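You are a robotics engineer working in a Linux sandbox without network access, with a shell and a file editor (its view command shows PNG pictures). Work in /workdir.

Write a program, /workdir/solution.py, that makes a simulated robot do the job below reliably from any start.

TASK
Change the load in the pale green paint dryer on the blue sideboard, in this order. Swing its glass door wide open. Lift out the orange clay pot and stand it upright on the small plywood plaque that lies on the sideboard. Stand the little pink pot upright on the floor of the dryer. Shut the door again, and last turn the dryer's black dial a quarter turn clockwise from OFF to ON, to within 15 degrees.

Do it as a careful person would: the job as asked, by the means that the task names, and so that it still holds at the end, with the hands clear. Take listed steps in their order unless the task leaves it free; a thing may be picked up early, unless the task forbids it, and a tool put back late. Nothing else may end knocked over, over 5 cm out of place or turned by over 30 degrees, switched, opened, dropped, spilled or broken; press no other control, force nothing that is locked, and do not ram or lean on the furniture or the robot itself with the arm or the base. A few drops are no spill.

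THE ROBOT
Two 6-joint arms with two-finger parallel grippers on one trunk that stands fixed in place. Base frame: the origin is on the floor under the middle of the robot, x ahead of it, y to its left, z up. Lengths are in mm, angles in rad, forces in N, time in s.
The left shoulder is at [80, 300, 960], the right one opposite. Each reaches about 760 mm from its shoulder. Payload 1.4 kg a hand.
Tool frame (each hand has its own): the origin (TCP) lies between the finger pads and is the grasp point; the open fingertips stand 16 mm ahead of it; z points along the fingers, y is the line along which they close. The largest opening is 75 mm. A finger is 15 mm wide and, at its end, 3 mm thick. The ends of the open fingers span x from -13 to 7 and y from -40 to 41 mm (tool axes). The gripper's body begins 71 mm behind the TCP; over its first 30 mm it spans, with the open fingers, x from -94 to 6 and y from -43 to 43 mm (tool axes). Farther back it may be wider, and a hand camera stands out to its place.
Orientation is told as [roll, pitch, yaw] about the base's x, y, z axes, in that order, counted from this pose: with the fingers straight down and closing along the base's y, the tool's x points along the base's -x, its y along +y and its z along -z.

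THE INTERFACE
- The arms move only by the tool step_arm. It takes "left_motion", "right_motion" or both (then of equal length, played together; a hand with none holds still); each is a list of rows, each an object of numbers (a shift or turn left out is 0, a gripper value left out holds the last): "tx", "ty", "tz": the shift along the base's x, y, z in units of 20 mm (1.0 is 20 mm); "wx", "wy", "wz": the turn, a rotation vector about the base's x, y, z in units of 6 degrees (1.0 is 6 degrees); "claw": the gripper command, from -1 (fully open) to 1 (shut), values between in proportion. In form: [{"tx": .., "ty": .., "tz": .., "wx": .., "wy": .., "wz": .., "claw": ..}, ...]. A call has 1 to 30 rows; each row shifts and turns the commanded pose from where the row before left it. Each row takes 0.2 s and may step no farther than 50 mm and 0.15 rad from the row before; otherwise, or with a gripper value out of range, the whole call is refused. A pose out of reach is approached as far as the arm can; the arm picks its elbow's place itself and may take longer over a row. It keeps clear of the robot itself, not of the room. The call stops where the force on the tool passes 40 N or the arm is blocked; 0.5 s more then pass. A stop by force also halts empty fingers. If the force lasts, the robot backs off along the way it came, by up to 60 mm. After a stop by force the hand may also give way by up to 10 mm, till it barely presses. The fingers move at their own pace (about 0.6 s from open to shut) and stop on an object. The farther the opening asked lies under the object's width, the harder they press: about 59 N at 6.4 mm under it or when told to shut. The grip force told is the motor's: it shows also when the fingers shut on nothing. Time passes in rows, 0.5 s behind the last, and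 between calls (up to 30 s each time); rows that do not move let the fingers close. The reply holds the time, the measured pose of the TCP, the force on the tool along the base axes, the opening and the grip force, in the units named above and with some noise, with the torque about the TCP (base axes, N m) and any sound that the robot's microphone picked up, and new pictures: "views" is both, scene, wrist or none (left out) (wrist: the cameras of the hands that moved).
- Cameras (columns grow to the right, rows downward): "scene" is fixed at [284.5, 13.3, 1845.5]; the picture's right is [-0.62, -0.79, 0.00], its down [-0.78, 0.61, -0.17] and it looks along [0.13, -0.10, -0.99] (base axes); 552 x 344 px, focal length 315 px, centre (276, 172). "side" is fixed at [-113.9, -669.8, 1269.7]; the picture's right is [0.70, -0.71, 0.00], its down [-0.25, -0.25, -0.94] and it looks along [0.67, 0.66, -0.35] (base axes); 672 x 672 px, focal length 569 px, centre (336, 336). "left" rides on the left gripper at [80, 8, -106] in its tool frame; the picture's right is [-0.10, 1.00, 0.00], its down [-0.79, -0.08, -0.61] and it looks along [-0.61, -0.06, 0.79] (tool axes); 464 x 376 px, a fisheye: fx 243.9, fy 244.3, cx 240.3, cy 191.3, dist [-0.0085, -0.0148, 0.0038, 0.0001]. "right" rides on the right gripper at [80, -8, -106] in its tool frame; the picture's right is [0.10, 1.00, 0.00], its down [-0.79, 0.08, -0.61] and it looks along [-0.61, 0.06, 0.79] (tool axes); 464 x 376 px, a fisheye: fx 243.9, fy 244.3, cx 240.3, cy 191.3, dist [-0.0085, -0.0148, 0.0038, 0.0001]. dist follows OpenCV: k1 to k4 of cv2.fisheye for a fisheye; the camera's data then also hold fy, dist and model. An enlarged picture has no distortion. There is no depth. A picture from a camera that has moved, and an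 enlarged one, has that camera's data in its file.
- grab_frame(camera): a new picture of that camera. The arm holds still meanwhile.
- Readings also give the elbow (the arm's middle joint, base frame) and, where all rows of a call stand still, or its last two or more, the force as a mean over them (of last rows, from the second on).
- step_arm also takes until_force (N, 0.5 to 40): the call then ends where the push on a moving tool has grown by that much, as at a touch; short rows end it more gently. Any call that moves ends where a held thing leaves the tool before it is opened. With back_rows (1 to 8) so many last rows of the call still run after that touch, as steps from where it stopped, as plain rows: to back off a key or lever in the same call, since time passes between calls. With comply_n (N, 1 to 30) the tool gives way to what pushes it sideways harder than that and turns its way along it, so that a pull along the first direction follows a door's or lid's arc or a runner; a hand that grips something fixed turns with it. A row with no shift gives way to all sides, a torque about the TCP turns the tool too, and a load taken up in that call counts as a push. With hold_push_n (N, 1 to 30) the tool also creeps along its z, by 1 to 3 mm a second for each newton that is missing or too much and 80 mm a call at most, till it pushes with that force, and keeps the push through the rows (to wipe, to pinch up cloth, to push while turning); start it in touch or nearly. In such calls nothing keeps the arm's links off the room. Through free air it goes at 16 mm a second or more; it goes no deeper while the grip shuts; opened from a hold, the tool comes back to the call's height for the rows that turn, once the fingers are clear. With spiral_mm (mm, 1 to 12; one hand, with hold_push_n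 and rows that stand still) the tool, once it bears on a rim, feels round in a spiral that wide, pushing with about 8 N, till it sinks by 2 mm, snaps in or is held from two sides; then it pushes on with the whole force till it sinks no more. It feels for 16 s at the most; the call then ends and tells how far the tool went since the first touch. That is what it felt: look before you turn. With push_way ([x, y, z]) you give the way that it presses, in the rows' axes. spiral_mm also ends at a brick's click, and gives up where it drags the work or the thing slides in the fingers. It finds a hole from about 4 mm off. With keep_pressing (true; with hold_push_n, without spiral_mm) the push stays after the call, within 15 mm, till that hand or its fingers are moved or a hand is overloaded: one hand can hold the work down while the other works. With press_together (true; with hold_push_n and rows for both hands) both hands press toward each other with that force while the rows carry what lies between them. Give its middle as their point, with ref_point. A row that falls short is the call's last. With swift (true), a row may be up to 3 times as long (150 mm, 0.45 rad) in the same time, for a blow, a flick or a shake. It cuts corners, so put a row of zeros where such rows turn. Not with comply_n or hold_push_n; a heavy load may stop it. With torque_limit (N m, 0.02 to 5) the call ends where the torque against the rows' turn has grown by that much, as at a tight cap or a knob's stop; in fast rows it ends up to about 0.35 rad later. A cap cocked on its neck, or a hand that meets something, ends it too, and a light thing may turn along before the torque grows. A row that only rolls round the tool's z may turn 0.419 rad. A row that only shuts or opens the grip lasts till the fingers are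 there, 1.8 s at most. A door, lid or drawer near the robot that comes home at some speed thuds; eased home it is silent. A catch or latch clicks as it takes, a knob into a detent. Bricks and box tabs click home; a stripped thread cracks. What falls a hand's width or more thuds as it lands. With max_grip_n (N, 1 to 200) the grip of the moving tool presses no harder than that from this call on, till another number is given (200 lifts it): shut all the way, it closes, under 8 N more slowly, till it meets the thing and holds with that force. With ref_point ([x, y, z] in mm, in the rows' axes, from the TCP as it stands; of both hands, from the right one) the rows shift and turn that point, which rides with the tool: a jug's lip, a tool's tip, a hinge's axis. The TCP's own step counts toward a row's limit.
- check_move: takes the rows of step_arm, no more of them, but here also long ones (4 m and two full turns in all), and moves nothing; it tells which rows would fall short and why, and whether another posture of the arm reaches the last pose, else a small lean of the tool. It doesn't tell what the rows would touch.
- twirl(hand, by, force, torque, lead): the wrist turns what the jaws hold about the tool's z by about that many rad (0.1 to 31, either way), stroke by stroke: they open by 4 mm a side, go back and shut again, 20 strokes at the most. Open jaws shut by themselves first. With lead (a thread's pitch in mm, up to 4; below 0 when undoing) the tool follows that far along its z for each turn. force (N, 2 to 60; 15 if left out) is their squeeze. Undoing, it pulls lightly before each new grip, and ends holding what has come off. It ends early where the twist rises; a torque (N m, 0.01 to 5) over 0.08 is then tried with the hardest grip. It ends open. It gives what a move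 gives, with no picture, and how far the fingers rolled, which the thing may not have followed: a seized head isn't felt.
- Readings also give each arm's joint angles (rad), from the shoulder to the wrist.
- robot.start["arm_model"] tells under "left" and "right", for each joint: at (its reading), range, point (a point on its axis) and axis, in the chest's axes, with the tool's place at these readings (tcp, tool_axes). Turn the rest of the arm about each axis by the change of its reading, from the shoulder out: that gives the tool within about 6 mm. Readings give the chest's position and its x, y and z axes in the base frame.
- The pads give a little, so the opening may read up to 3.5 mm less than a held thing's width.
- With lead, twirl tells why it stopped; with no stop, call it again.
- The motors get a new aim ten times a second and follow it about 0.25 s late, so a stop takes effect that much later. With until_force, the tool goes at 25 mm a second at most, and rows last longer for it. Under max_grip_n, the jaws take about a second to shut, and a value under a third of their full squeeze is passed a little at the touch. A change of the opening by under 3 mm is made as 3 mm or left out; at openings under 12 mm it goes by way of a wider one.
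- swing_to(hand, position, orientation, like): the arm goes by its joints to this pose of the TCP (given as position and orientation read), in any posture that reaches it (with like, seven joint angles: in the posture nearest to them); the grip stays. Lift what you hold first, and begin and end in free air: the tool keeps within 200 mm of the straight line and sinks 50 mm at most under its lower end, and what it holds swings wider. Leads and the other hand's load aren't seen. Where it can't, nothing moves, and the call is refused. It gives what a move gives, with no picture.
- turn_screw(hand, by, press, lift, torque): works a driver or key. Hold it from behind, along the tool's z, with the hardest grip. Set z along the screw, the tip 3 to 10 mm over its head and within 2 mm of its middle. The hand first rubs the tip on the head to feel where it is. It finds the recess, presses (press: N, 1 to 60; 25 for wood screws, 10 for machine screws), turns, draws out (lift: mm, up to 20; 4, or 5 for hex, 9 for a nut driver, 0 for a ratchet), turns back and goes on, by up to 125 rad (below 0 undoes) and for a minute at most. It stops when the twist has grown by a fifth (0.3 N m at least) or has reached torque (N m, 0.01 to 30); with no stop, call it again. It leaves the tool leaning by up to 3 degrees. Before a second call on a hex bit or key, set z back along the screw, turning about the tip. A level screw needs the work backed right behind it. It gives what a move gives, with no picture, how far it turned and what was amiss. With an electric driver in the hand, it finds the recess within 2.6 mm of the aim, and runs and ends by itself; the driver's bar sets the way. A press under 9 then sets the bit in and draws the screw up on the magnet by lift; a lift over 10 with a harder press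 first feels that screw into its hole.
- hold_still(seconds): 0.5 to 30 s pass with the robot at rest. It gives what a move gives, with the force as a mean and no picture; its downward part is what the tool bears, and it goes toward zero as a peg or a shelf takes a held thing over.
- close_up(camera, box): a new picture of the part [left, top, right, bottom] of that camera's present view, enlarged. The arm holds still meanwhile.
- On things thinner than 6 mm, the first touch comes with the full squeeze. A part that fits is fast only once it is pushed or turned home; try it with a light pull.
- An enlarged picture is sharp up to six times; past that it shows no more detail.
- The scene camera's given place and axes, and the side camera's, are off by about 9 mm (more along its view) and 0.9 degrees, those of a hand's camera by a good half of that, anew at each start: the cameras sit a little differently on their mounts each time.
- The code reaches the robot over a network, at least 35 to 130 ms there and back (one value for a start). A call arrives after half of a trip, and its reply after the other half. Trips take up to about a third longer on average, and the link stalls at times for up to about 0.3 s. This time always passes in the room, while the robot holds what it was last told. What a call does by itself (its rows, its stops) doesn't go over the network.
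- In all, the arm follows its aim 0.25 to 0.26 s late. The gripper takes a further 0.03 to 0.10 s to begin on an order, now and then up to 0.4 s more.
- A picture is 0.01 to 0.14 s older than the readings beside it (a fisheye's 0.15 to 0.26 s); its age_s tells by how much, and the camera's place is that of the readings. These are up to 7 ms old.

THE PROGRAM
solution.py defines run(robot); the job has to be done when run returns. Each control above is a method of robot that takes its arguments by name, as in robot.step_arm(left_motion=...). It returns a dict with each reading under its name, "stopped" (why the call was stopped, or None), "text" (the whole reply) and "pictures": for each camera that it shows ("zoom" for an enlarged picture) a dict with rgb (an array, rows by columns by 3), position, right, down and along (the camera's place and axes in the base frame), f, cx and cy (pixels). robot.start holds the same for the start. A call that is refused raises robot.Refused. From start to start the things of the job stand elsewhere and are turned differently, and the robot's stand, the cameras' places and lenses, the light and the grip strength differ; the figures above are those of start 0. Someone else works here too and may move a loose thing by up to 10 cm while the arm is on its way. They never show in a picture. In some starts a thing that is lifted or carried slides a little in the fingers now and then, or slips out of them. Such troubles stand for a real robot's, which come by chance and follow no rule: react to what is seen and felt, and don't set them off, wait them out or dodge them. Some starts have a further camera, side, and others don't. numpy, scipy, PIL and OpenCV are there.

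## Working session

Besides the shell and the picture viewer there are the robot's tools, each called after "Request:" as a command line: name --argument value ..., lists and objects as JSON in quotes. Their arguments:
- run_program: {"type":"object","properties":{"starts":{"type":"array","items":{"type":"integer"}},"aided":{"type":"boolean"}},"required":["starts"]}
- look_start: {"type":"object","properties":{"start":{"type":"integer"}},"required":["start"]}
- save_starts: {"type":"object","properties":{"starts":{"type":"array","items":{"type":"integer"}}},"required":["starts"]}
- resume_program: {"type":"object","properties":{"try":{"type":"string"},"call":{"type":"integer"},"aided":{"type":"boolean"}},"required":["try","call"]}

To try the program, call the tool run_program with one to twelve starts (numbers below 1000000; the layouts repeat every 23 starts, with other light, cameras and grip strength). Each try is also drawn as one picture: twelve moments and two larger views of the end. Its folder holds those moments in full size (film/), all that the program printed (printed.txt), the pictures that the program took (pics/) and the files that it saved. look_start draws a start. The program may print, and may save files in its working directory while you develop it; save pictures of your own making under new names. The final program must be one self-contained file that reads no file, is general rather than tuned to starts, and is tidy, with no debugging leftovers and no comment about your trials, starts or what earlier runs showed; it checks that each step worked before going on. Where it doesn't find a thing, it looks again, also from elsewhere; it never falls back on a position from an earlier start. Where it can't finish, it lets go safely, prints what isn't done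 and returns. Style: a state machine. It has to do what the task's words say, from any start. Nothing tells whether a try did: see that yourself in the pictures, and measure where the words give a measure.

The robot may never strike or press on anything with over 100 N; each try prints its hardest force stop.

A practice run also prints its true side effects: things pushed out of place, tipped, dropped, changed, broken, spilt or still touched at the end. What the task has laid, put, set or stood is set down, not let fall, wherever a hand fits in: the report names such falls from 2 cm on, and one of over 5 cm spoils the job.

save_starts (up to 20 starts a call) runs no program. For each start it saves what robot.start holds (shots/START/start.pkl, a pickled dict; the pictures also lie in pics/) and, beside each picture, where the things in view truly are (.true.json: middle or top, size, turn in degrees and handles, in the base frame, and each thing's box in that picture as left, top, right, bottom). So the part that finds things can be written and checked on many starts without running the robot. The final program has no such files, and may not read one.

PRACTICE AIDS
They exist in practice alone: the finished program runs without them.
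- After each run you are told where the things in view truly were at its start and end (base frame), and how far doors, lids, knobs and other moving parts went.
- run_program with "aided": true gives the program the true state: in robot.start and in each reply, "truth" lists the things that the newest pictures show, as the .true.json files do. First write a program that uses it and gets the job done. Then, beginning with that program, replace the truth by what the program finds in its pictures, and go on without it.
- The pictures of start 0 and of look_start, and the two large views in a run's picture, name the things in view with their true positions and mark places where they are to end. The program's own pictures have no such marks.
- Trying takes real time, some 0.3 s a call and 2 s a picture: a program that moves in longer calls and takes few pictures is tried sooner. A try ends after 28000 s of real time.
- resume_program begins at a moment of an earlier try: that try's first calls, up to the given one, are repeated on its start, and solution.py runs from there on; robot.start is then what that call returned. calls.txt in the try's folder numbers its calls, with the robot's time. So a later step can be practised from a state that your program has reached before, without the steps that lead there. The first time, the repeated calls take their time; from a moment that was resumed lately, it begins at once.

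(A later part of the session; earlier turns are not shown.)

```bash
cd /workdir; wc -l src/*.py; cat src/g_job.py
```

```text
  167 src/a_base.py
  204 src/b_pic.py
  245 src/c_site.py
  182 src/d_things.py
  143 src/e_arm.py
  197 src/f_plan.py
  414 src/g_job.py
   74 src/z_dev.py
 1626 total
# ---------------------------------------------------------------- the job

def on_handle(angle):
    """The tool's pose when it holds the handle of a door that is open by so many degrees."""
    return aim(apply(swung(angle), GRIP), -15 - .28 * angle, 18)


class Job:
    """The state machine: each state looks, does or checks one step, and returns the state that follows."""
    STEPS = ['open the door', 'stand the orange pot on the plaque', 'stand the pink pot in the dryer',
             'shut the door', 'turn the dial']
    WIDE = 106
    # Places for a pot: on the dryer's floor, at that floor's front, and for handing over.
    INSIDE = [[x, y, FLOOR] for x in (54, 46, 39) for y in (5, -12, 22)]
    SILL = [40, 5, FLOOR]
    STAGE = [[x, y, 0] for x in (-54, -64) for y in (-20, -50, 10)]
    # Place, yaw and pitch from which to look for the dryer (base frame, mirrored for the right hand) and for things.
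    SURVEY = [([330, 220, 1000], 18, 16), ([300, 260, 1040], 10, 8),
              ([330, 170, 1040], 28, 20), ([290, 300, 1000], 0, 20)]
    LOOKOUTS = [('right', [-130, -310, 190], 0, 50), ('right', [-150, -450, 150], -10, 50),
                ('left', [-120, 10, 110], -12, 33), ('right', [-160, -220, 130], 5, 50),
                ('right', [-200, -90, 150], 15, 50), ('left', [-210, 30, 270], -15, 60),
                ('right', [-190, -560, 170], -25, 50), ('right', [-50, -330, 150], 10, 40)]

    def __init__(self, robot):
        self.robot, self.belief = robot, Belief(robot.start)
        self.arms = {side: Arm(robot, side, self.belief) for side in ('left', 'right')}
        self.left, self.right = self.arms.values()
        self.clay, self.pink, self.plaque = clay_pot(), pink_pot(), Plaque()
        self.room = Room(self.belief, [self.clay, self.pink], self.plaque)
        self.active, self.oriented, self.done = None, False, 0
        self.faults = Trouble, robot.Refused, ValueError, cv2.error  # the last two: a picture with nothing to fit

    def run(self):
        """Go from state to state until the job is done or the troubles go on too long."""
        state, troubles = self.survey, Counter()
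        for _ in range(50):
            try:
                state = state()
            except self.faults as trouble:
                print('Trouble:', trouble)
                state = self.recover
                troubles[str(trouble)] += 1
            if state is None or troubles.total() > 12 or 4 in troubles.values():
                break
        self.withdraw()
        print('Not done: ' + ', '.join(self.STEPS[self.done:]) if self.STEPS[self.done:] else 'The job is done.')

    def next_step(self):
        return [self.open_door, self.unload, self.load, self.shut_door, self.switch_on, None][self.done]

    def advance(self):
        self.done += 1
        return self.next_step()

    # ------------------------------------------------------------ states

    def survey(self):
        """Each hand finds its own fingertips and the dryer."""
        for arm in self.arms.values() if self.active else ():
            self.park(arm)
        for arm in self.arms.values():
            calibrated = False
            for k, (place, yaw, pitch) in enumerate(self.SURVEY):
                arm.drive(blend(arm.command, aim(np.multiply(place, [1, arm.sign, 1]), -yaw * arm.sign, pitch), 30))
                picture = arm.picture()
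                calibrated = calibrated or self.belief.calibrate(picture)
                if self.active:
                    found = self.belief.rediscover(picture, range(0, 111, 5))
                else:
                    found = (calibrated or k > 1) and self.belief.acquire(picture)
                if found:
                    break
            else:
                raise Trouble(f'the {arm.side} hand does not see the dryer')
        self.oriented = True
        return self.next_step()

    def open_door(self):
        """Swing the door until it shows wide open."""
        if self.belief.door > 95:
            return self.advance()
        self.seek(self.pink, self.plaque)
        self.swing(self.WIDE)
        return self.open_door

    def unload(self):
        """Move the orange pot until it shows on the plaque."""
        self.seek(self.clay, self.plaque)
        if apart(self.clay.place, self.plaque.place) < 12:
            return self.advance()
        self.shift(self.clay, lambda: [self.plaque.place])
        return self.unload

    def load(self):
        """Move the pink pot until it shows on the dryer's floor."""
        self.seek(self.pink)
        if (np.abs(self.pink.place - [80, 5, FLOOR]) < [52, 65, 5]).all():
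            return self.review
        self.shift(self.pink, lambda: self.INSIDE)
        return self.load

    def review(self):
        """Before the door is shut, see that the orange pot still stands on the plaque."""
        self.clay.known = False
        self.seek(self.clay)
        if apart(self.clay.place, self.plaque.place) < 20:
            return self.advance()
        self.plaque.known, self.done = False, 1
        return self.unload

    def shut_door(self):
        """Swing the door until it shows shut."""
        if self.belief.door < 2.5:
            return self.advance()
        self.belief.expect_door(self.belief.door, 4)
        self.swing(-2)
        return self.shut_door

    def switch_on(self):
        """Turn the dial until its mark shows at ON."""
        arm = self.right
        front = aim(DIAL - 85 * X, 0, 20)
        self.travel(arm, front, 30)
        angle = self.belief.dial(self.look(arm, must_match=True))
        if angle is None:
            arm.reach(backed(front, -25, 12))
            angle = self.belief.dial(self.look(arm, must_match=True))
        if angle is None:
            raise Trouble("the dial's mark does not show")
        if angle > 81:
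            return self.advance()
        self.twist(arm, angle)
        return self.switch_on

    def recover(self):
        """Free the working hand, and take up the first step that is not done."""
        arm = self.active
        if arm and arm.pot:
            with suppress(*self.faults):
                self.bring(arm, lambda: [*self.STAGE, arm.origin])
            self.release(arm)
        elif arm:
            arm.open(75 if 0 < self.done < 3 else 45)
        return self.next_step() if self.oriented else self.survey

    # ------------------------------------------------------------ looking

    def bodies(self, ignored=None):
        """The pots' hulls, which hide what lies behind them."""
        poses = {pot: frame(pot.place) for pot in self.room.pots if pot.known}
        poses.update({arm.pot: arm.pose @ arm.held for arm in self.arms.values() if arm.pot})
        return [apply(pose, pot.hull()) for pot, pose in poses.items() if pot is not ignored]

    def look(self, arm, must_match=False):
        """Take a picture and correct the belief by it."""
        picture, bodies = arm.picture(), self.bodies()
        if self.belief.observe(picture, bodies):
            return picture
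        if self.belief.rediscover(picture, [self.belief.door], bodies):
            for thing in self.clay, self.pink, self.plaque:
                thing.known = False
        elif must_match:
            self.oriented = False
            raise Trouble('the dryer does not show where it was expected')
        return picture

    def sight(self, thing, picture):
        """Find a thing in a picture, near its place if that is known and in view; tells whether it shows."""
        view = inverse(self.belief.camera(picture))
        picture, places = picture.without(self.bodies(thing), view, 3), self.room.ground(thing)
        if thing.place is not None:
            pixels = picture.project(apply(view, thing.place + thing.probes()[0]))
            in_view = sample(picture.free, pixels[None]).mean() > .5
            places = places[apart(places, thing.place) < (130 * in_view if thing.known else 220)]
        return thing.find(picture, view, places)

    def lookouts(self, thing):
        """The arms and poses from which to look for a thing, the most promising first."""
        spot = thing.place if thing.place is not None else np.array([0, 0 if thing is self.clay else -320, 0])
        found = [(self.arms[side], aim(*pose)) for side, *pose in self.LOOKOUTS]
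        found.sort(key=lambda lookout: abs(lookout[1][1, 3] - spot[1]))
        if thing.place is not None and spot[2] < FLOOR - 3:
            nearest = min(self.arms.values(), key=lambda arm: apart(arm.pose[:3, 3], spot))
            found.insert(0, (nearest, backed(aim(spot, nearest.bearing(spot), 48), 100, 120)))
        return [(arm, pose) for arm, pose in found
                if arm.reaches([pose]) and self.room.clearances([pose], hand(75)).min() > 15]

    def seek(self, *things):
        """Look from one place after another for those of the things whose place is not known."""
        for thing in things:
            for arm, pose in [] if thing.known else self.lookouts(thing):
                self.travel(arm, pose)
                picture = self.look(arm)
                for other in things:
                    if not other.known:
                        self.sight(other, picture)
                if thing.known:
                    break
            if not thing.known:
                raise Trouble(f'the {thing.name} is not to be found')

    def lose(self, thing, why):
        thing.known = False
        raise Trouble(f'the {thing.name} {why}')

    # ------------------------------------------------------------ moving

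    def park(self, arm):
        """Bring an empty hand back to the trunk."""
        if not arm.parked:
            arm.follow(self.room.passage(arm, inverse(self.belief.site()) @ aim([320, 300 * arm.sign, 1080], 0, 35)))
            if arm.adrift:
                arm.resume()
            arm.parked = True

    def travel(self, arm, pose, width=75):
        """Bring an empty hand to a pose, with the other one out of the way."""
        self.park(self.right if arm is self.left else self.left)
        self.active = arm
        if np.linalg.norm(gap(arm.pose, pose)[:3]) > 8:
            arm.follow(self.room.passage(arm, pose))
            if arm.adrift:
                arm.resume()
                arm.move(pose, 15)
        arm.open(width)

    def swing(self, goal):
        """Take the door by its handle and swing it to an angle."""
        arm = self.left
        self.travel(arm, backed(on_handle(self.belief.door), 90, 25), 45)
        self.look(arm, must_match=True)
        arm.reach(backed(on_handle(self.belief.door), 40), tolerance=5)
        self.look(arm, must_match=True)
        start = self.belief.door
        arm.reach(on_handle(start), tolerance=2.5)
        self.oriented = False
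        try:
            if not 6 < arm.close(20) < 15:
                raise Trouble("the fingers missed the door's handle")
            angles = np.r_[-2:10:1, 10:self.WIDE + 1:3]
            angles = angles[angles > start] if goal > start else angles[angles < start][::-1]
            arm.follow([on_handle(angle) for angle in [*angles, goal]])
            self.oriented = arm.reading.width > 6
        finally:
            misses = [apart(apply(swung(angle), GRIP), arm.pose[:3, 3]) for angle in range(111)]
            self.belief.expect_door(np.argmin(misses), 3)
            self.belief.allow_slide(2)
            arm.open(45)
            arm.move(backed(arm.pose, 55), 10)
        if not self.oriented:
            raise Trouble("the door's handle slipped out of the fingers")
        self.look(arm, must_match=True)

    def twist(self, arm, angle):
        """Take the dial by its ridge and turn it from this angle to its stop."""
        def turned(grasp, degrees):
            return about(DIAL, X * np.radians(degrees)) @ grasp
        angle = angle if angle > 10 else 0
        for yaw, pitch in product((0, -5, -10, -15), (12, 18)):
            grasp = aim(DIAL + [-30, 0, 1], yaw, pitch)
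            way = [turned(grasp, degrees) for degrees in np.linspace(angle, 93, 24)]
            out = [shifted(way[-1], -20 * X), shifted(turned(grasp, 45), -40 * X), aim(DIAL - 85 * X, 0, 20)]
            if arm.reaches([*way, turned(grasp, 98), shifted(out[0], -15 * X)]):
                break
        arm.reach(shifted(way[0], -24 * X), tolerance=3)
        self.look(arm, must_match=True)
        arm.reach(way[0], 6, 1.5)
        if not 6 < arm.close(20) < 16:
            raise Trouble('the fingers missed the dial')
        arm.follow(way)
        arm.open(30)
        arm.follow(through([arm.pose, *out], 12))

    def shift(self, pot, goals):
        """Carry a pot to one of the goals, or else bring it to where a better grasp can be taken."""
        plan = self.choose(pot, goals, Room.TIGHT)
        if not plan and pot.place[2] > FLOOR - 5 and apart(pot.place, self.SILL) > 15:
            return self.draw(pot)
        arm, grasp, targets = plan or self.choose(pot, goals, Room.TOO_TIGHT) or self.lose(pot, 'cannot be reached')
        if self.take(arm, pot, grasp):
            arm.pot, arm.origin, arm.held = pot, pot.place, inverse(arm.pose) @ frame(pot.place, grasp.pose[:3, :3])
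            arm.reach(shifted(arm.pose, 6 * Z), 4, 4)
            self.bring(arm, targets)
            self.release(arm)

    def choose(self, pot, goals, limit):
        """The arm and the grasp that serve best, and their targets: the goals, or the stage in front of the dryer."""
        plans = []
        for targets, extra in [(goals, 0)] + [(lambda: self.STAGE, 120)] * int(apart(pot.place, self.STAGE).min() > 12):
            for arm in sorted(self.arms.values(), key=lambda arm: abs(arm.bearing(pot.place))):
                if any(cost < extra + 150 for cost, *_ in plans):
                    break
                grasp = self.room.transfer(arm, pot, targets(), limit)
                if grasp:
                    plans.append((grasp.cost + extra, arm, grasp, targets))
        return min(plans, key=lambda plan: plan[0])[1:] if plans else None

    def draw(self, pot):
        """Slide a pot from the back or the side of the dryer's floor to its front, never bearing down on it."""
        plans = [(self.room.fetch(arm, pot), arm) for arm in self.arms.values()]
        grasp, arm = min(plans, key=lambda plan: plan[0].cost if plan[0] else np.inf)
        if not grasp:
            self.lose(pot, 'cannot be reached')
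        if self.take(arm, pot, grasp):
            start, goal = (upright(place + 1.5 * Z, heading(grasp.pose)) @ inverse(grasp.held)
                           for place in (pot.place, self.SILL))
            try:
                for pose in through([start, backed(start, 12), goal], 20):
                    arm.reach(pose, 5, 2.5)
                pot.lay(np.r_[(arm.pose @ grasp.held)[:2, 3], FLOOR])
            finally:
                arm.open(min(pot.opening, grasp.opening + 6))
            self.leave(arm, pot, grasp.approach)

    def take(self, arm, pot, grasp):
        """Close in on a pot, looking at each stage, and grip it; gives up where it stands elsewhere by now."""
        def stage(k):
            return backed(frame(pot.place, grasp.pose[:3, :3]) @ inverse(grasp.held), *grasp.approach[k])
        stages, leeway = ((4, 2, 1, 0), 5) if grasp.approach is Room.DEEP else ((4, 2, 0), 12)
        self.travel(arm, stage(4), grasp.opening)
        for last, k in zip(stages, stages[1:]):
            if not self.sight(pot, self.look(arm)):
                self.lose(pot, 'is not where it stood')
            if apart(pot.place, grasp.pose[:3, 3]) > leeway:
                return False
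            arm.reach(stage(k), tolerance=2 + k, by=map(stage, range(last - 1, k, -1)))
        if not grasp.opening - 21 < arm.close(15) < 2 * pot.radius + 1.5:
            arm.open(grasp.opening)
            arm.follow(through([arm.pose, *map(stage, range(1, 5))], 10))
            self.lose(pot, 'was missed by the fingers')
        return True

    def inspect(self, arm):
        """See that a pot is still in the hand, and how it lies there."""
        pot, picture = arm.pot, self.look(arm)
        pot.lay((arm.pose @ arm.held)[:3, 3])
        if arm.reading.width < pot.radius:
            raise Trouble(f'the {pot.name} slipped out of the fingers')
        held = pot.in_hand(picture, self.belief.mount(picture), arm.held)
        if held is not None:
            arm.held = moved(arm.held, gap(arm.held, held) * [1, 1, 1, 0, 1, 0])
        return picture

    def bring(self, arm, goals):
        """Carry the held pot in short stretches, looking after each, to just over one of the goals."""
        pot, sure = arm.pot, False
        for _ in range(14):
            picture = self.inspect(arm)
            for other in self.room.pots:
                if other is not pot and other.known and apart(other.place, pot.place) < 200:
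                    self.sight(other, picture)
            if apart(goals()[0], self.plaque.place) < 1 and apart(pot.place, self.plaque.place) < 200:
                seen = self.sight(self.plaque, picture)
                if not seen and not sure and apart(pot.place, self.plaque.place) < 75:
                    seen = self.peek(arm)
                sure = apart(pot.place, self.plaque.place) < 75 and (seen or sure)
            put, way = self.room.delivery(arm, goals())
            if np.abs(gap(arm.pose @ put.held, put.pose)[:3] / [4, 4, 24]).max() < 1:
                arm.held = put.held
                return
            count = len(way) if len(way) < 9 else min(14, len(way) - 5)
            arm.follow(through([arm.pose, *way[:count]], 13))
            arm.learn()
        raise Trouble(f'the {pot.name} does not get to its place')

    def peek(self, arm):
        """Raise the hand with its load until its camera sees the plaque."""
        for _ in range(3):
            arm.move(shifted(arm.pose, 20 * Z), 10)
            if self.sight(self.plaque, self.inspect(arm)):
                return True
        self.lose(self.plaque, 'is not where it lay')

    def let_go(self, arm):
        """Lower the held pot onto what is under it, and open the hand."""
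        pot, foot = arm.pot, arm.pose @ arm.held
        places = self.room.ground(pot)
        ground = places[apart(places, foot[:3, 3]).argmin(), 2]
        with suppress(*self.faults):
            for _ in range(3 * (arm.reading.width > pot.radius)):
                arm.move(upright([*foot[:2, 3], ground - 2], heading(foot)) @ inverse(arm.held), 4)
                arm.learn()
                if (arm.pose @ arm.held)[2, 3] < ground + 1.5:
                    break
        pot.lay(np.r_[(arm.pose @ arm.held)[:2, 3], ground])
        arm.pot = None
        arm.open(pot.opening)

    def release(self, arm):
        pot = arm.pot
        self.let_go(arm)
        self.leave(arm, pot, Room.LEVEL)

    def leave(self, arm, pot, way):
        """Draw the open hand back from a pot, and see that it stands."""
        arm.follow(through([backed(arm.pose, *step) for step in way], 10))
        picture = self.look(arm)
        if not self.sight(pot, picture):
            self.lose(pot, 'does not stand where it left the hand')
        if apart(pot.place, self.plaque.place) < 100:
            self.plaque.known = self.sight(self.plaque, picture)

    def withdraw(self):
        """Set down whatever is still held, and take both hands away."""
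        for arm in self.arms.values() if self.active else ():
            with suppress(*self.faults):
                if arm.pot:
                    self.let_go(arm)
                self.park(arm)


def run(robot):
    Job(robot).run()
```

```bash
cd /workdir; cat src/a_base.py src/e_arm.py
```

```text
"""Change the load in the paint dryer and switch it on.

Job is the state machine: survey, open_door, unload, load, review, shut_door, switch_on, and recover after any
trouble. A pot that one hand cannot carry all the way is handed over on the sideboard in front of the dryer.

Lengths are in mm. The site frame stands on the sideboard under the dryer's front face: x leads into the
dryer, y to the left, z up. The joints' readings are some degrees off, so each look fits the dryer's known
edges to a hand camera's picture and corrects a filter over the site's place and the joints' offsets.
"""
import copy
from collections import Counter, namedtuple
from contextlib import suppress
from functools import lru_cache
from itertools import product

import cv2
import numpy as np
from scipy import ndimage
from scipy.spatial.transform import Rotation

X, Y, Z = np.eye(3)

# The dryer's build, in the site frame with the door shut; a box is its lowest and its highest corner.
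BODY = np.array([[0, -170, 8.5], [180, 109.5, 204]])
DISPLAY = np.array([[0, -158, 132.6], [0, -102.2, 151.6]])
CAVITY = np.array([[0, -90.3, 20], [172, 100.2, 191]])
DOOR = np.array([[-9.6, -87.6, 21.2], [-3, 108.5, 192.4]])
PANE = np.array([[-9.6, -72.5, 36.5], [-3, 94.9, 176.7]])
BAR = np.array([[-44.7, -84.8, 72], [-35.3, -75.3, 138]])
HANDLE = np.array([[-46, -86, 58], [-10, -74, 152]])
HINGE = np.array([-6, 111, 0])
GRIP = np.array([-40, -80, 98])
DIAL = np.array([0, -130, 80])
DIAL_RADIUS = 17.3
KNOB = np.array([[-24, -148, 62], [0, -112, 98]])
ROUNDING = 1.4  # of the body's edges
FLOOR = 20      # the height of the dryer's floor
SLAB = 18.3     # the thickness of the sideboard's top

# Weights on red, green and blue that bring out one side of an edge.
BRIGHT = np.array([.33, .34, .33])
GREEN = np.array([-.7, 1.4, -.7])
BLUE = np.array([-.7, 0, .7])
CREAM = np.array([1, -.3, 0])
UNTINTED = np.array([.1, -1.1, 1])


class Trouble(Exception):
    """A step could not be done."""


# ---------------------------------------------------------------- geometry

def turn(vector):
    """The matrix of a rotation vector."""
    return cv2.Rodrigues(np.asarray(vector, float))[0]


def frame(place=(0, 0, 0), axes=np.eye(3)):
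    pose = np.eye(4)
    pose[:3, :3], pose[:3, 3] = axes, place
    return pose


def about(point, vector):
    """The pose of a turn about a point."""
    axes = turn(vector)
    return frame(point - axes @ point, axes)


def inverse(pose):
    return frame(-pose[:3, 3] @ pose[:3, :3], pose[:3, :3].T)


def apply(pose, points):
    return np.asarray(points) @ pose[:3, :3].T + pose[:3, 3]


def gap(start, end):
    """The shift and the rotation vector that lead from one pose to another."""
    return np.r_[end[:3, 3] - start[:3, 3], Rotation.from_matrix(end[:3, :3] @ start[:3, :3].T).as_rotvec()]


def moved(pose, step):
    """A pose after a shift and a rotation vector."""
    return frame(pose[:3, 3] + step[:3], turn(step[3:]) @ pose[:3, :3])


def aim(place, yaw, pitch):
    """A tool pose whose fingers close level and point along yaw, pitched down; both in degrees."""
    return frame(place, turn(Z * np.radians(yaw)) @ turn(Y * np.radians(pitch + 90)))


def slopes(function, x, steps):
    """The numerical Jacobian of a function."""
    value = function(x)
    return np.stack([(function(x + step) - value) / step.sum() for step in np.diag(steps)], -1)


def behind(eye, points, box):
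    """Which of the points a box hides from the eye."""
    span = (box[:, None] - eye) / (points - eye + 1e-9)
    enters, leaves = span.min(0).max(1), span.max(0).min(1)
    return (enters < np.minimum(leaves, 1)) & (leaves > 0)


class Chain:
    """One arm's kinematics in the base frame."""
    JOINTS = [0, 1, 3, 4, 5, 6]
    LEAST_ELBOW = .56  # a straighter arm follows its aim badly

    def __init__(self, start, side):
        model = start['arm_model'][side]
        self.rest, self.range, self.points, axes = (np.array(model[key], float)[self.JOINTS]
                                                    for key in ('at', 'range', 'point', 'axis'))
        self.range += [.03, -.03]
        self.range[2, 0] = self.LEAST_ELBOW
        self.axes = axes / np.linalg.norm(axes, axis=1)[:, None]
        self.chest = frame(start['chest position'], square(start['chest axes']))
        self.tool = frame(model['tcp'], square(model['tool_axes']))

    def links(self, joints):
        """How the chest and each link have moved from where the model has them."""
        poses = [self.chest]
        for point, axis, angle in zip(self.points, self.axes, joints - self.rest):
            poses.append(poses[-1] @ about(point, axis * angle))
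        return poses

    def forward(self, joints):
        return self.links(joints)[-1] @ self.tool

    def solve(self, pose, joints, offsets):
        """The readings at which joints with these offsets bring the tool nearest to a pose, and the miss in mm."""
        lever, (low, high) = np.array([1, 1, 1, 150, 150, 150]), self.range.T
        for _ in range(40):
            links = self.links(joints + offsets)
            tool = links[-1] @ self.tool
            error = gap(tool, pose) * lever
            axes = np.array([link[:3, :3] @ axis for link, axis in zip(links, self.axes)])
            points = np.array([apply(link, point) for link, point in zip(links, self.points)])
            jacobian = np.hstack([np.cross(axes, tool[:3, 3] - points), axes]) * lever
            for _ in range(2):
                step = np.linalg.solve(jacobian @ jacobian.T + 20 * np.eye(6), jacobian @ error)
                jacobian[np.where(step < 0, joints <= low, joints >= high)] = 0
            if np.abs(step).max() < 2e-4:
                break
            joints = np.clip(joints + step * min(1, .4 / np.abs(step).max()), low, high)
        return joints, np.linalg.norm(error)


def square(rows):
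    """The rotation nearest to three axes given as rows."""
    left, _, right = np.linalg.svd(np.array(rows, float).T)
    return left @ right


class Reading:
    """What one reply tells of one arm."""

    def __init__(self, reply, side):
        axes = Rotation.from_euler('xyz', reply[side + '_orientation']).as_matrix() @ np.diag([-1, 1, -1])
        self.pose = frame(reply[side + '_position'], axes)
        self.joints = np.array(reply[side + '_joint angles'])[Chain.JOINTS]
        self.width = reply[side + '_grip_width']
        self.force = np.array(reply[side + '_contact_force'])


# ---------------------------------------------------------------- the arms

def blend(start, end, pace):
    """The poses of a straight way, at most pace mm and a matching turn apart."""
    step = gap(start, end)
    count = int(max(np.linalg.norm(step[:3]) / pace, np.linalg.norm(step[3:]) / min(.1, pace / 200))) + 1
    return [moved(start, step * (k + 1) / count) for k in range(count)]


def through(corners, pace):
    """The poses of a way through some corners."""
    legs = [leg for leg in zip(corners, corners[1:]) if not np.allclose(*leg, rtol=0, atol=1e-6)]
    return [pose for leg in legs for pose in blend(*leg, pace)]


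def shifted(pose, shift):
    return frame(shift) @ pose


def backed(pose, distance, rise=0):
    """A tool pose drawn back level by so many mm, and raised."""
    ahead = pose[:3, 2] * [1, 1, 0]
    return shifted(pose, Z * rise - distance * ahead / np.linalg.norm(ahead))


def upright(place, yaw):
    return frame(place, turn(Z * np.radians(yaw)))


def heading(pose):
    return np.degrees(np.arctan2(pose[1, 0], pose[0, 0]))


def apart(one, other):
    """The level distance between two places."""
    return np.linalg.norm(np.subtract(one, other)[..., :2], axis=-1)


class Arm:
    """Moves one tool to true poses in the site frame, leading each joint by the slack of its friction."""
    SLACK = np.array([.003, .011, .007, .006, .003, .004])

    def __init__(self, robot, side, belief):
        self.robot, self.side, self.belief, self.chain = robot, side, belief, belief.chains[side]
        self.sign = 1 if side == 'left' else -1
        self.reading = Reading(robot.start, side)
        self.command, self.goal = self.reading.pose, self.reading.joints
        self.slack, self.rising = np.array([-self.SLACK, self.SLACK]), np.zeros(6, int)
        self.stopped, self.adrift, self.parked = None, False, False
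        self.pot = self.held = self.origin = None  # the load, its pose in the tool's frame and where it came from

    @property
    def pose(self):
        return self.belief.tool(self.side, self.reading)

    def bearing(self, place):
        """The yaw, in degrees, at which the arm points straight at a place."""
        way = place - apply(inverse(self.belief.site()) @ self.chain.chest, self.chain.points[0])
        return np.degrees(np.arctan2(way[1], way[0]))

    def course(self, poses, leeway):
        """The joints' readings for some poses in turn; None if one is farther out of reach than the leeway."""
        course, site, offsets = [self.reading.joints], self.belief.site(), self.belief.state[Belief.OFFSETS[self.side]]
        for pose in poses:
            joints, miss = self.chain.solve(site @ pose, course[-1], offsets)
            if miss > leeway:
                return None
            course.append(joints)
        return course

    def reaches(self, poses, leeway=.3):
        return self.course(poses, leeway) is not None

    def call(self, rows, views='none', **options):
        """Send rows, and note the readings and any stop."""
        reply = self.robot.step_arm(**{self.side + '_motion': rows}, views=views, **options)
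        self.reading = Reading(reply, self.side)
        self.stopped = reply['stopped'] or next((key for key in reply if 'out of reach' in key), None)
        if self.stopped:
            self.reading = Reading(self.robot.hold_still(seconds=1), self.side)
            self.command, self.adrift = self.reading.pose, True
        return reply

    def resume(self):
        """A stop leaves the robot's own aim unsure: take it from where a move through free air has ended."""
        self.call([{}] * 3)
        self.command, self.adrift = moved(self.command, gap(self.chain.forward(self.goal), self.reading.pose)), False

    def drive(self, commands):
        """Send poses as the readings count them."""
        rows, self.parked = [], False
        for command in through([self.command, *commands], 45):
            step = gap(self.command, command)
            values = np.r_[step[:3] / 20, np.degrees(step[3:]) / 6].tolist()
            rows.append(dict(zip(('tx', 'ty', 'tz', 'wx', 'wy', 'wz'), values)))
            self.command = command
        rows.append({})
        for first in range(0, len(rows), 30):
            self.call(rows[first:first + 30])
            if self.stopped:
                raise Trouble(f'the {self.side} hand was stopped: {self.stopped}')

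    def follow(self, poses):
        """Go through true poses."""
        joints, commands = self.course(poses, 7), []
        if joints is None:
            raise Trouble(f'the {self.side} hand cannot reach {poses[-1][:3, 3].round()}')
        for before, self.goal in zip(joints, joints[1:]):
            self.rising = np.where(np.abs(self.goal - before) > .001, self.goal > before, self.rising)
            commands.append(self.chain.forward(self.goal + self.slack[self.rising, range(6)]))
        self.drive(commands)

    def move(self, pose, pace):
        self.follow(blend(self.pose, pose, pace))

    def learn(self):
        """Correct the slack by how far the joints fell short of a slow move through free air."""
        self.slack[self.rising, range(6)] += .7 * (self.goal - self.reading.joints)
        self.slack = self.slack.clip(np.outer([-3.5, -1], self.SLACK), np.outer([1, 3.5], self.SLACK))

    def reach(self, pose, pace=10, tolerance=1.8, by=()):
        """Go to a pose and correct the miss; a miss that stays comes from a touch, and tells nothing of the slack."""
        slack = self.slack.copy()
        for k in range(4):
            self.follow(through([self.pose, *(() if k else by), pose], pace))
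            self.learn()
            if np.linalg.norm(gap(self.pose, pose)[:3]) < tolerance:
                return
        self.slack = slack

    def open(self, width=75):
        if abs(self.reading.width - width) > 2:
            self.call([{'claw': 1 - width / 37.5}, {}, {}, {}])

    def close(self, force):
        """Grip with a force; tells the width of what is held."""
        self.call([{'claw': 1}, {}, {}, {}, {}], max_grip_n=force)
        return self.reading.width

    def picture(self):
        return Picture(self.call([{}], views='wrist'), self.side)
```

```bash
cd /workdir; cat src/d_things.py src/f_plan.py
```

```text
# ---------------------------------------------------------------- the loose things

def convincing(fit, share):
    """Whether enough of a thing's outline is in view, and this share of that was found."""
    return fit.seen.mean() > .35 and fit.found.sum() > share * fit.seen.sum()


class Thing:
    """A loose thing on level ground, and what is known of its place.

    Its tint is a hue, a spread of hue, and the least and the most saturation; its colour weighs red, green and blue.
    """
    place = cover = None
    yaw, known = 0, False

    def lay(self, place, cover=4 * np.eye(3)):
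        """Note where the thing is."""
        self.place, self.cover, self.known = place, cover, True

    def faces(self, eye, places):
        """Which of the places an eye looks down on steeply enough to make the thing out."""
        return (eye - places)[..., 2] > self.least_slope * apart(eye, places)

    def tinted(self, picture, view, places):
        """At which of the places the thing's colour shows."""
        columns, rows = picture.project(apply(view, places + self.probes()[0].mean(0))).T
        mask = ndimage.binary_dilation(picture.tinted(*self.tint) & (picture.free > 0), iterations=2)
        return ndimage.map_coordinates(mask, [rows, columns], order=0)

    def scan(self, picture, view, poses):
        """The poses at which the thing's colour best fills its shape and stays out of its surroundings."""
        if not poses:
            return []
        poses, (inside, outside) = np.array(poses), self.probes()
        views = view @ poses
        points = np.vstack([inside, outside]) @ views[:, :3, :3].transpose(0, 2, 1) + views[:, None, :3, 3]
        pixels = picture.project(points)
        hits, seen = sample(picture.tinted(*self.tint) * np.float32(picture.free), pixels), sample(picture.free, pixels)
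        k, best = len(inside), []
        score = hits[:, :k].sum(1) / (.8 * seen[:, :k].sum(1) + .2 * k) - hits[:, k:].sum(1) / (seen[:, k:].sum(1) + 1)
        while score.max() > .3 and len(best) < 3:
            best.append(poses[score.argmax()])
            score[apart(poses[:, :3, 3], best[-1][:3, 3]) < 50] = 0
        return best

    def fit(self, picture, view, pose, spread):
        """Fit the thing's edges, from a pose that is off by about so much; the fit's state is the new pose."""
        def posed(state):
            return pose @ frame(state[:3], turn(state[3:]))

        def edges(state):
            return self.edges(inverse(view @ posed(state))[:3, 3])
        rows = edges(np.zeros(6))
        within = picture.project(apply(view @ pose, rows[:, :3] + 7 * rows[:, 6:9]))
        matcher = Matcher(picture.likened(within, self.tint, self.colour), lambda state: [view @ posed(state)],
                          lambda state: [edges(state)], [.1] * 3 + [1e-3] * 3, self.inset)
        fit = matcher.fit(np.zeros(6), np.diag(np.square(spread)), 1.)
        return fit._replace(state=posed(fit.state))

    def find(self, picture, view, places):
        """Look for the thing where it was and on the places, and take in what shows; tells whether it does."""
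        eye = inverse(view)[:3, 3]
        places = places[self.faces(eye, places) & self.tinted(picture, view, places)]
        fits = [self.fit(picture, view, pose, self.spread) for pose in self.guesses(picture, view, places)]
        scored = [(fit.found.sum(), fit) for fit in fits if convincing(fit, .65) and fit.found.mean() > .45]
        if self.place is not None and self.faces(eye, self.place):
            fit = self.fit(picture, view, upright(self.place, self.yaw), np.multiply(self.spread, .45))
            scored += [(fit.found.sum() + 6, fit)] if convincing(fit, .6) else []
        if scored:
            fit = max(scored, key=lambda option: option[0])[1]
            self.merge(fit.state, eye, fit.found.mean())
        return bool(scored)

    def merge(self, pose, eye, share):
        """Weigh a sighting against the known place; its range is less sure from afar and where little shows."""
        place, self.yaw = pose[:3, 3], heading(pose)
        ray = (place - eye) * [1, 1, 0]
        cover = (np.outer(ray, ray) / (140 * share ** 2) ** 2 + np.eye(3)) / share ** 2
        if self.known:
            prior, miss = self.cover + 6 * np.eye(3), place - self.place
            weight = np.linalg.inv(prior + cover)
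            if miss @ weight @ miss < 12:
                place, cover = self.place + prior @ weight @ miss, prior - prior @ weight @ prior
        self.lay(place, cover)


class Pot(Thing):
    """A flower pot: a cone under a straight rim band. Its frame stands in the middle of its foot.

    Its sizes are the radii of the foot, of the cone's top and of the band, and the heights of the band's two edges.
    """
    spread, inset, least_slope = (8, 8, 1.1, .01, .01, .01), .72, -.1

    def __init__(self, name, sizes, tint, colour):
        self.name, self.tint, self.colour = name, tint, colour
        self.foot, self.neck, self.radius, self.band, self.height = sizes
        self.opening = min(75, 2 * self.radius + 14)

    def hull(self):
        """Points on the pot's outside."""
        ring = np.array([[np.cos(a), np.sin(a), 0] for a in np.arange(0, 2 * np.pi, np.pi / 8)])
        return np.vstack([ring * self.foot, ring * (self.foot + self.neck) / 2 + Z * self.band / 2,
                          ring * self.radius + Z * self.band, ring * self.radius + Z * self.height])

    def grip(self, pitch, rise, roll):
        """The pot's pose in the frame of a tool whose fingers end at this share of its height."""
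        dip = 16 * np.sin(np.radians(pitch)) + 7 * np.cos(np.radians(pitch))
        return inverse(aim(Z * (dip + rise * self.height), 0, pitch) @ upright([0, 0, 0], roll))

    def probes(self):
        """Points that show inside and outside the pot when it is seen along x."""
        levels = [(self.foot, .1), ((self.foot + self.neck) / 2, .4), (self.radius, .87)]
        inside = [[0, k * (radius - 3), z * self.height] for radius, z in levels for k in (-1, -.5, 0, .5, 1)]
        outside = [[0, k * (radius + 6), z * self.height] for radius, z in levels for k in (-1, 1)]
        return (np.array(inside + [[3 - self.foot, 0, 2], [0, 0, self.height - 3]]),
                np.array(outside + [[-self.foot - 4, 0, -4], [self.radius, 0, self.height + 12]]))

    def edges(self, eye):
        """The samples of the silhouette, for an eye in the pot's frame."""
        bearing, distance = np.arctan2(eye[1], eye[0]), max(np.hypot(*eye[:2]), 2 * self.radius)

        def out(angle):
            return np.array([np.cos(bearing + angle), np.sin(bearing + angle), 0])
        rows = []
        for sign in (-1, 1):
            way = out(sign * np.arccos(min(.95, (self.foot + (self.neck - self.foot) * eye[2] / self.band) / distance)))
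            top = max(4, .9 * self.band - self.radius * .45 * max(0, eye[2] - self.band) / distance)
            radius = np.interp(top, [0, self.band], [self.foot, self.neck])
            rows.append(edge(way * self.foot, way * radius + Z * top, -way, BRIGHT, 3))
            way = out(sign * np.arccos(self.radius / distance))
            rows.append(edge(way * self.radius + Z * self.band, way * self.radius + Z * self.height, -way, BRIGHT, 3))
        for angle in np.linspace(-1.05, 1.05, 13):
            for radius, z, far, inward in ((self.foot, 0, eye[2] < 0, Z),
                                           (self.radius, self.height, eye[2] > self.height, -Z)):
                way = out(angle + np.pi * far)
                rows.append(np.r_[way * radius + Z * z, np.cross(Z, way), inward, BRIGHT])
        return np.vstack(rows)

    def guesses(self, picture, view, places):
        rays = places - inverse(view)[:3, 3]
        poses = [frame(place, turn(Z * np.arctan2(y, x))) for place, (x, y, _) in zip(places, rays)]
        return self.scan(picture, view, poses)

    def in_hand(self, picture, mount, held):
        """The pot's pose in the tool's frame, found near the one it had; None where it doesn't show there."""
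        picture = picture.beside(self.tint)
        near, far = (self.fit(picture, inverse(mount), held, (x, 1.5, z, .03, .08, .01)) for x, z in ((4, 5), (9, 11)))
        fit = far if far.found.sum() > near.found.sum() + 3 else near
        return fit.state if convincing(fit, .7) else None


class Plaque(Thing):
    """The plywood plaque: a board with one pointed end. Its frame lies in the middle of its top."""
    name, tint, colour, radius, height = 'plaque', (46, 20, .14, .62), (.7, .3, -.8), 48, 6
    spread, inset, least_slope = (8, 8, 1.5, .003, .003, .2), .2, .18
    CORNERS = np.array([[-43, -30, 0], [37, -30, 0], [49, 0, 0], [37, 30, 0], [-43, 30, 0]], float)

    def probes(self):
        rim = np.vstack(np.linspace(self.CORNERS, np.roll(self.CORNERS, -1, 0), 3, endpoint=False, axis=1))
        return np.vstack([rim * .85, rim[::3] * .4]), rim * 1.35 - Z * 4

    def edges(self, eye):
        rows = []
        for start, end in zip(self.CORNERS, np.roll(self.CORNERS, -1, 0)):
            inward = np.cross(Z, end - start) / np.linalg.norm(end - start)
            drop = Z * self.height * ((eye - start) @ inward < 0)
            rows.append(edge(start - drop, end - drop, inward, BRIGHT, 5))
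        return np.vstack(rows)

    def guesses(self, picture, view, places):
        poses = [upright(place, yaw) for place in places[::len(places) // 800 + 1] for yaw in range(0, 360, 15)]
        return [pose @ upright([0, 0, 0], flip) for pose in self.scan(picture, view, poses) for flip in (0, 180)]


def clay_pot():
    return Pot('orange pot', (18.6, 29, 33, 42, 56.4), (24, 13, .58, 1), (.9, -1.1, -.1))


def pink_pot():
    return Pot('pink pot', (13.6, 21.2, 23.9, 30, 40.4), (345, 24, .22, .72), (1, -1.4, .4))


# ---------------------------------------------------------------- keeping clear

def shell(*sections):
    """Points on the surface of a body through rectangular sections, each given as z, two x and two y."""
    points = []
    for near, far in zip(sections, sections[1:]):
        cuts = np.linspace(near, far, int(abs(near[0] - far[0]) / 15) + 2)
        for k, (z, *sides) in enumerate(cuts):
            xs, ys = np.meshgrid(*(np.linspace(a, b, int(abs(b - a) / 16) + 2) for a, b in (sides[:2], sides[2:])))
            outer = np.isin(xs, sides[:2]) | np.isin(ys, sides[2:]) | (k == 0)
            points.append(np.c_[xs[outer], ys[outer], np.full(outer.sum(), z)])
    return np.vstack(points)


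def drum(middle, axis, radius, length):
    """Points on the side of a cylinder that lies along the tool's x, y or z."""
    ring = [np.roll([0, np.cos(a), np.sin(a)], axis) * radius for a in np.arange(0, 2 * np.pi, np.pi / 8)]
    stations = np.linspace(-length / 2, length / 2, length // 12 + 2)
    return np.vstack([middle + np.eye(3)[axis] * along + ring for along in stations])


@lru_cache
def hand(width):
    """Points on a gripper, its wrist and its camera, in the tool's frame."""
    finger = shell((16, -6, 7, 0, 3), (-20, -46, 8, 0, 14), (-54, -91, 8, 0, 24), (-66, -91, 8, 0, 26)) + Y * width / 2
    body = (shell((-70, -92, 8, -44, 44), (-85, -92, 8, -44, 44)),
            shell((-85, -91, -70, -22, 22), (-115, -91, -70, -22, 22)))
    wrist = drum([-44, 0, -140], 2, 29, 110), drum([-118.5, 0, -166.5], 0, 28.5, 63), drum([-44, 0, -240], 1, 32, 70)
    camera = drum([86, 0, -113], 1, 16.5, 36), np.linspace([0, 0, -122], [75, 0, -112], 6)
    return np.vstack([finger, finger * [1, -1, 1], *body, *wrist, *camera])


def strain(clearances, ease):
    """The cost of passing obstacles at these distances; it fades over some times the ease."""
    return 2000 * np.exp(-clearances / ease).sum(-1)


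# The pot's pose in the site frame and in the tool's frame, the way in and the fingers' opening.
Grasp = namedtuple('Grasp', 'cost pose held approach opening')


class Room:
    """Chooses grasps and ways that keep a hand and its load clear of what stands about."""
    # Ways from a grasp outward: how far back and how far up.
    LEVEL = (0, 0), (22, 4), (45, 12), (62, 30), (78, 55)
    STEEP = (0, 0), (12, 16), (30, 34), (48, 48), (68, 62)
    DEEP = (0, 0), (25, 0), (55, 1), (115, 5), (145, 30)
    # Kinds of grasp: extra cost, way in, pitches, and the rise and roll of the grip.
    GRASPS = [(0, LEVEL, (27, 30, 33, 37, 42, 49), .25, 0), (80, LEVEL, (24, 27, 30, 33, 37, 42, 49), .4, 0),
              (80, STEEP, (32, 37, 42, 49, 57, 67), .25, 0), (130, STEEP, (32, 37, 42, 49, 57), .42, 9),
              (130, STEEP, (32, 37, 42, 49, 57), .42, -9), (190, STEEP, (32, 37, 42, 49, 57), .42, 16),
              (190, STEEP, (32, 37, 42, 49, 57), .42, -16)]
    # Pitches and heights over the dryer's floor at which the hand fits between its ceiling and the sideboard.
    FLAT = (15, 51.6), (17, 47.8), (20, 43), (24, 36)
    # Ways of setting a pot down: extra cost, degrees of lean and mm over the ground.
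    CONCESSIONS = [(0, 0, 0), (200, 3, 0), (200, -3, 0), (250, 0, 4),
                   (400, 3, 4), (400, -3, 4), (500, 7, 2), (500, -7, 2)]
    # The costs up to which a way is tight, barely free, or may brush the dryer.
    TIGHT, TOO_TIGHT, BRUSHING = 400, 1300, 3600

    def __init__(self, belief, pots, plaque):
        self.belief, self.pots, self.plaque = belief, pots, plaque

    def obstacles(self, ignored):
        """Each one's frame, its box and the radius by which that is widened sideways."""
        front, back, end = self.belief.state[[Belief.FRONT, Belief.BACK, Belief.END]]
        found = [(self.belief.sideboard(), np.array([[front, -1000, -400], [back, end, 0]]), 0), (np.eye(4), KNOB, 0)]
        for axis, side in ((0, 1), (1, 0), (1, 1), (2, 0), (2, 1)):
            wall = BODY.copy()
            wall[1 - side, axis] = CAVITY[side, axis]
            found.append((np.eye(4), wall, 0))
        found += [(swung(self.belief.door), box, 0) for box in (DOOR, HANDLE)]
        for thing in (*self.pots, self.plaque):
            if thing.place is not None and thing is not ignored:
                foot = thing.place * [1, 1, thing is not self.plaque]
                found.append((frame(foot), np.outer([0, thing.height], Z), thing.radius))
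        return found

    def clearances(self, poses, points, ignored=None):
        """How far points that ride on each of the poses stay from each obstacle."""
        poses, points, columns = np.array(poses), np.c_[points, np.ones(len(points))].T.astype(np.float32), []
        for pose, box, radius in self.obstacles(ignored):
            local = (frame(-box.mean(0)) @ inverse(pose) @ poses)[:, :3].astype(np.float32) @ points
            half = np.float32(np.ptp(box, axis=0)[:, None] / 2)
            x, y, z = np.square((np.abs(local) - half).clip(0)).transpose(1, 0, 2)
            level = np.square((np.sqrt(x + y) - radius).clip(0)) if radius else x + y
            columns.append(np.sqrt((level + z).min(1)))
        return np.stack(columns, 1)

    def ground(self, thing):
        """The places at which a thing may stand."""
        front, back, end = self.belief.state[[Belief.FRONT, Belief.BACK, Belief.END]]
        xs, ys = np.meshgrid(np.arange(front, min(back, 220), 5), np.arange(-720, end, 5))
        places = apply(self.belief.sideboard(), np.c_[xs.ravel(), ys.ravel(), np.zeros(xs.size)])
        inside, covered = (((places > box[0]) & (places < box[1]))[:, :2].all(1) for box in (CAVITY, BODY))
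        places[inside, 2] = FLOOR
        places = places[inside | ~covered]
        if thing is self.plaque:
            places = places[places[:, 2] == 0] + Z * thing.height
        elif self.plaque.place is not None:
            places[apart(places, self.plaque.place) < 35, 2] = self.plaque.height
        return places

    def grasp(self, arm, pot, held, places, approach, limit, opening=None):
        """The best upright pose of a pot, on one of the places, that an open hand reaches and leaves freely."""
        opening, spare = opening or pot.opening, 0 if approach is self.DEEP else 4
        options = [(rank, turned, upright(place, arm.bearing(place) + turned))
                   for rank, place in enumerate(places) for turned in range(-55, 56, 5)]
        ways = [[backed(pose @ inverse(held), *step) for step in ((0, spare), *approach)] for _, _, pose in options]
        gaps = self.clearances(np.concatenate(ways), hand(opening), pot).reshape(len(ways), len(ways[0]), -1).min(1)
        extras, best = np.array([6 * rank + (turned / 9) ** 2 for rank, turned, _ in options]), None
        for bound, k in sorted(zip(strain(gaps, 2.5) + extras, range(len(ways)))):
            if bound < limit and arm.reaches([shifted(ways[k][0], spare * (2 * X + Z)), *ways[k]]):
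                least = self.clearances(through(ways[k], 8), hand(opening), pot).min(0).clip(None, gaps[k])
                cost = strain(least, 2.5) + extras[k]
                if cost < limit and least.min() > 1:
                    best, limit = Grasp(cost, options[k][2], held, approach, opening), cost
        return best

    def fetch(self, arm, pot):
        """The best flat grasp of a pot deep in the dryer or by its wall, short of its middle if need be; or None."""
        options = []
        for (pitch, height), short in product(self.FLAT, (0, 8, 14, 19, 23, 27, 30)):
            beyond = max(0, short - 15) / pot.radius
            opening, extra = 2 * pot.radius * np.sqrt(1 - beyond ** 2) + 6, 8 * short + 12000 * beyond ** 2
            limit = min([self.BRUSHING] + [option.cost - extra for option in options])
            if height < pot.height + 5 and (beyond == 0 or height > pot.band):
                held = inverse(aim([-short, 0, height], 0, pitch))
                grasp = self.grasp(arm, pot, held, [pot.place], self.DEEP, limit, opening)
                options += [grasp._replace(cost=grasp.cost + extra)] if grasp else []
        return min(options, key=lambda option: option.cost, default=None)

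    def transfer(self, arm, pot, places, limit):
        """The best grasp of a pot that lets the arm set it on one of the places, or None."""
        options = []
        for extra, approach, pitches, *grip in self.GRASPS:
            if any(option.cost < 2.2 * extra for option in options):
                break
            for pitch in pitches:
                take = self.grasp(arm, pot, pot.grip(pitch, *grip), [pot.place], approach, limit)
                put = take and self.grasp(arm, pot, take.held, places, self.LEVEL, self.TIGHT)
                if put:
                    options.append(take._replace(cost=take.cost + put.cost + extra + ((pitch - 38) / 4) ** 2))
        return min(options, key=lambda option: option.cost, default=None)

    def delivery(self, arm, places):
        """How to set the held pot on one of the places, and the way there; if need be it leans or hovers a little."""
        options = []
        for extra, lean, hover in self.CONCESSIONS:
            limit = min([self.TOO_TIGHT] + [put.cost - extra for put, _ in options])
            held = arm.held @ frame(-hover * Z, turn(Y * np.radians(lean)))
            put = limit > 0 and self.grasp(arm, arm.pot, held, places, self.LEVEL, limit)
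            way = put and self.carriage(arm, held, put.pose)
            if way:
                options.append((put._replace(cost=put.cost + extra), way))
        if not options:
            raise Trouble(f'the {arm.pot.name} cannot be set down as it is held')
        return options[-1]

    def carriage(self, arm, held, goal):
        """The tool's poses on the lowest clear way that takes the held pot to just over an upright pose, or None."""
        start, tool = arm.pose @ held, inverse(held)
        points = np.vstack([apply(tool, hand(round(arm.reading.width))), arm.pot.hull()])
        heights = np.array([12, 18, 24, 26, 29, 33, 42, 54, 68, 82])
        (x0, y0), (x1, y1), options = start[:2, 3], goal[:2, 3], []
        for lane in [None] + [-78, -66, -45, -15, 20] * int(abs(y1 - y0) > 40):
            corners = np.array([[x0, y0], [x1, y1]] if lane is None else [[x0, y0], [lane, y0], [lane, y1], [x1, y1]])
            legs = [np.linspace(a, b, int(apart(a, b) / 12) + 1, endpoint=False) for a, b in zip(corners, corners[1:])]
            track = np.vstack([*legs, corners[-1]])
            strides = np.r_[0, apart(track[1:], track[:-1])]
            progress = np.r_[0, np.cumsum(np.abs(np.diff(track, axis=0)) @ [.2, 1] + 1e-6)]
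            yaws = np.interp(progress, progress[[0, -1]], [heading(start), heading(goal)])
            poses = np.array([[upright([*place, z], yaw) for z in heights] for place, yaw in zip(track, yaws)])
            costs = strain(self.clearances(np.concatenate(poses), points, arm.pot), 2).reshape(len(track), -1) + heights
            chosen = range(len(track)), ndimage.maximum_filter1d(costs.argmin(1), 3)
            if costs[chosen][2:].max(initial=0) < self.TOO_TIGHT:
                options.append((costs[chosen] @ strides, [pose @ tool for pose in poses[chosen]]))
        return next((way for _, way in sorted(options, key=lambda option: option[0]) if arm.reaches(way, 5)), None)

    def passage(self, arm, goal):
        """The poses of the best way of an empty hand to a pose: straight, or back, up, over and down."""
        start, points, options = arm.pose, hand(round(arm.reading.width)), []
        exits = start, backed(start, 55), backed(start, 130), shifted(start, -90 * X)
        for *ends, height in product(exits, (goal, backed(goal, 55)), (0, 120, 200, 290)):
            tops = [shifted(pose, Z * max(0, height - pose[2, 3])) for pose in ends]
            corners = [start, ends[0], *tops, ends[1], goal]
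            way = [start] + through(corners, 18)
            gaps = self.clearances(way, points)
            if (gaps >= np.minimum(3, gaps[[0, -1]].min(0) - 1)).all():
                options.append((len(way) + strain(gaps, 4).sum(), corners))
        for _, corners in sorted(options, key=lambda option: option[0]):
            way = through(corners, 22)
            if arm.reaches(way, 3):
                return way
        raise Trouble(f'there is no clear way for the {arm.side} hand')
```

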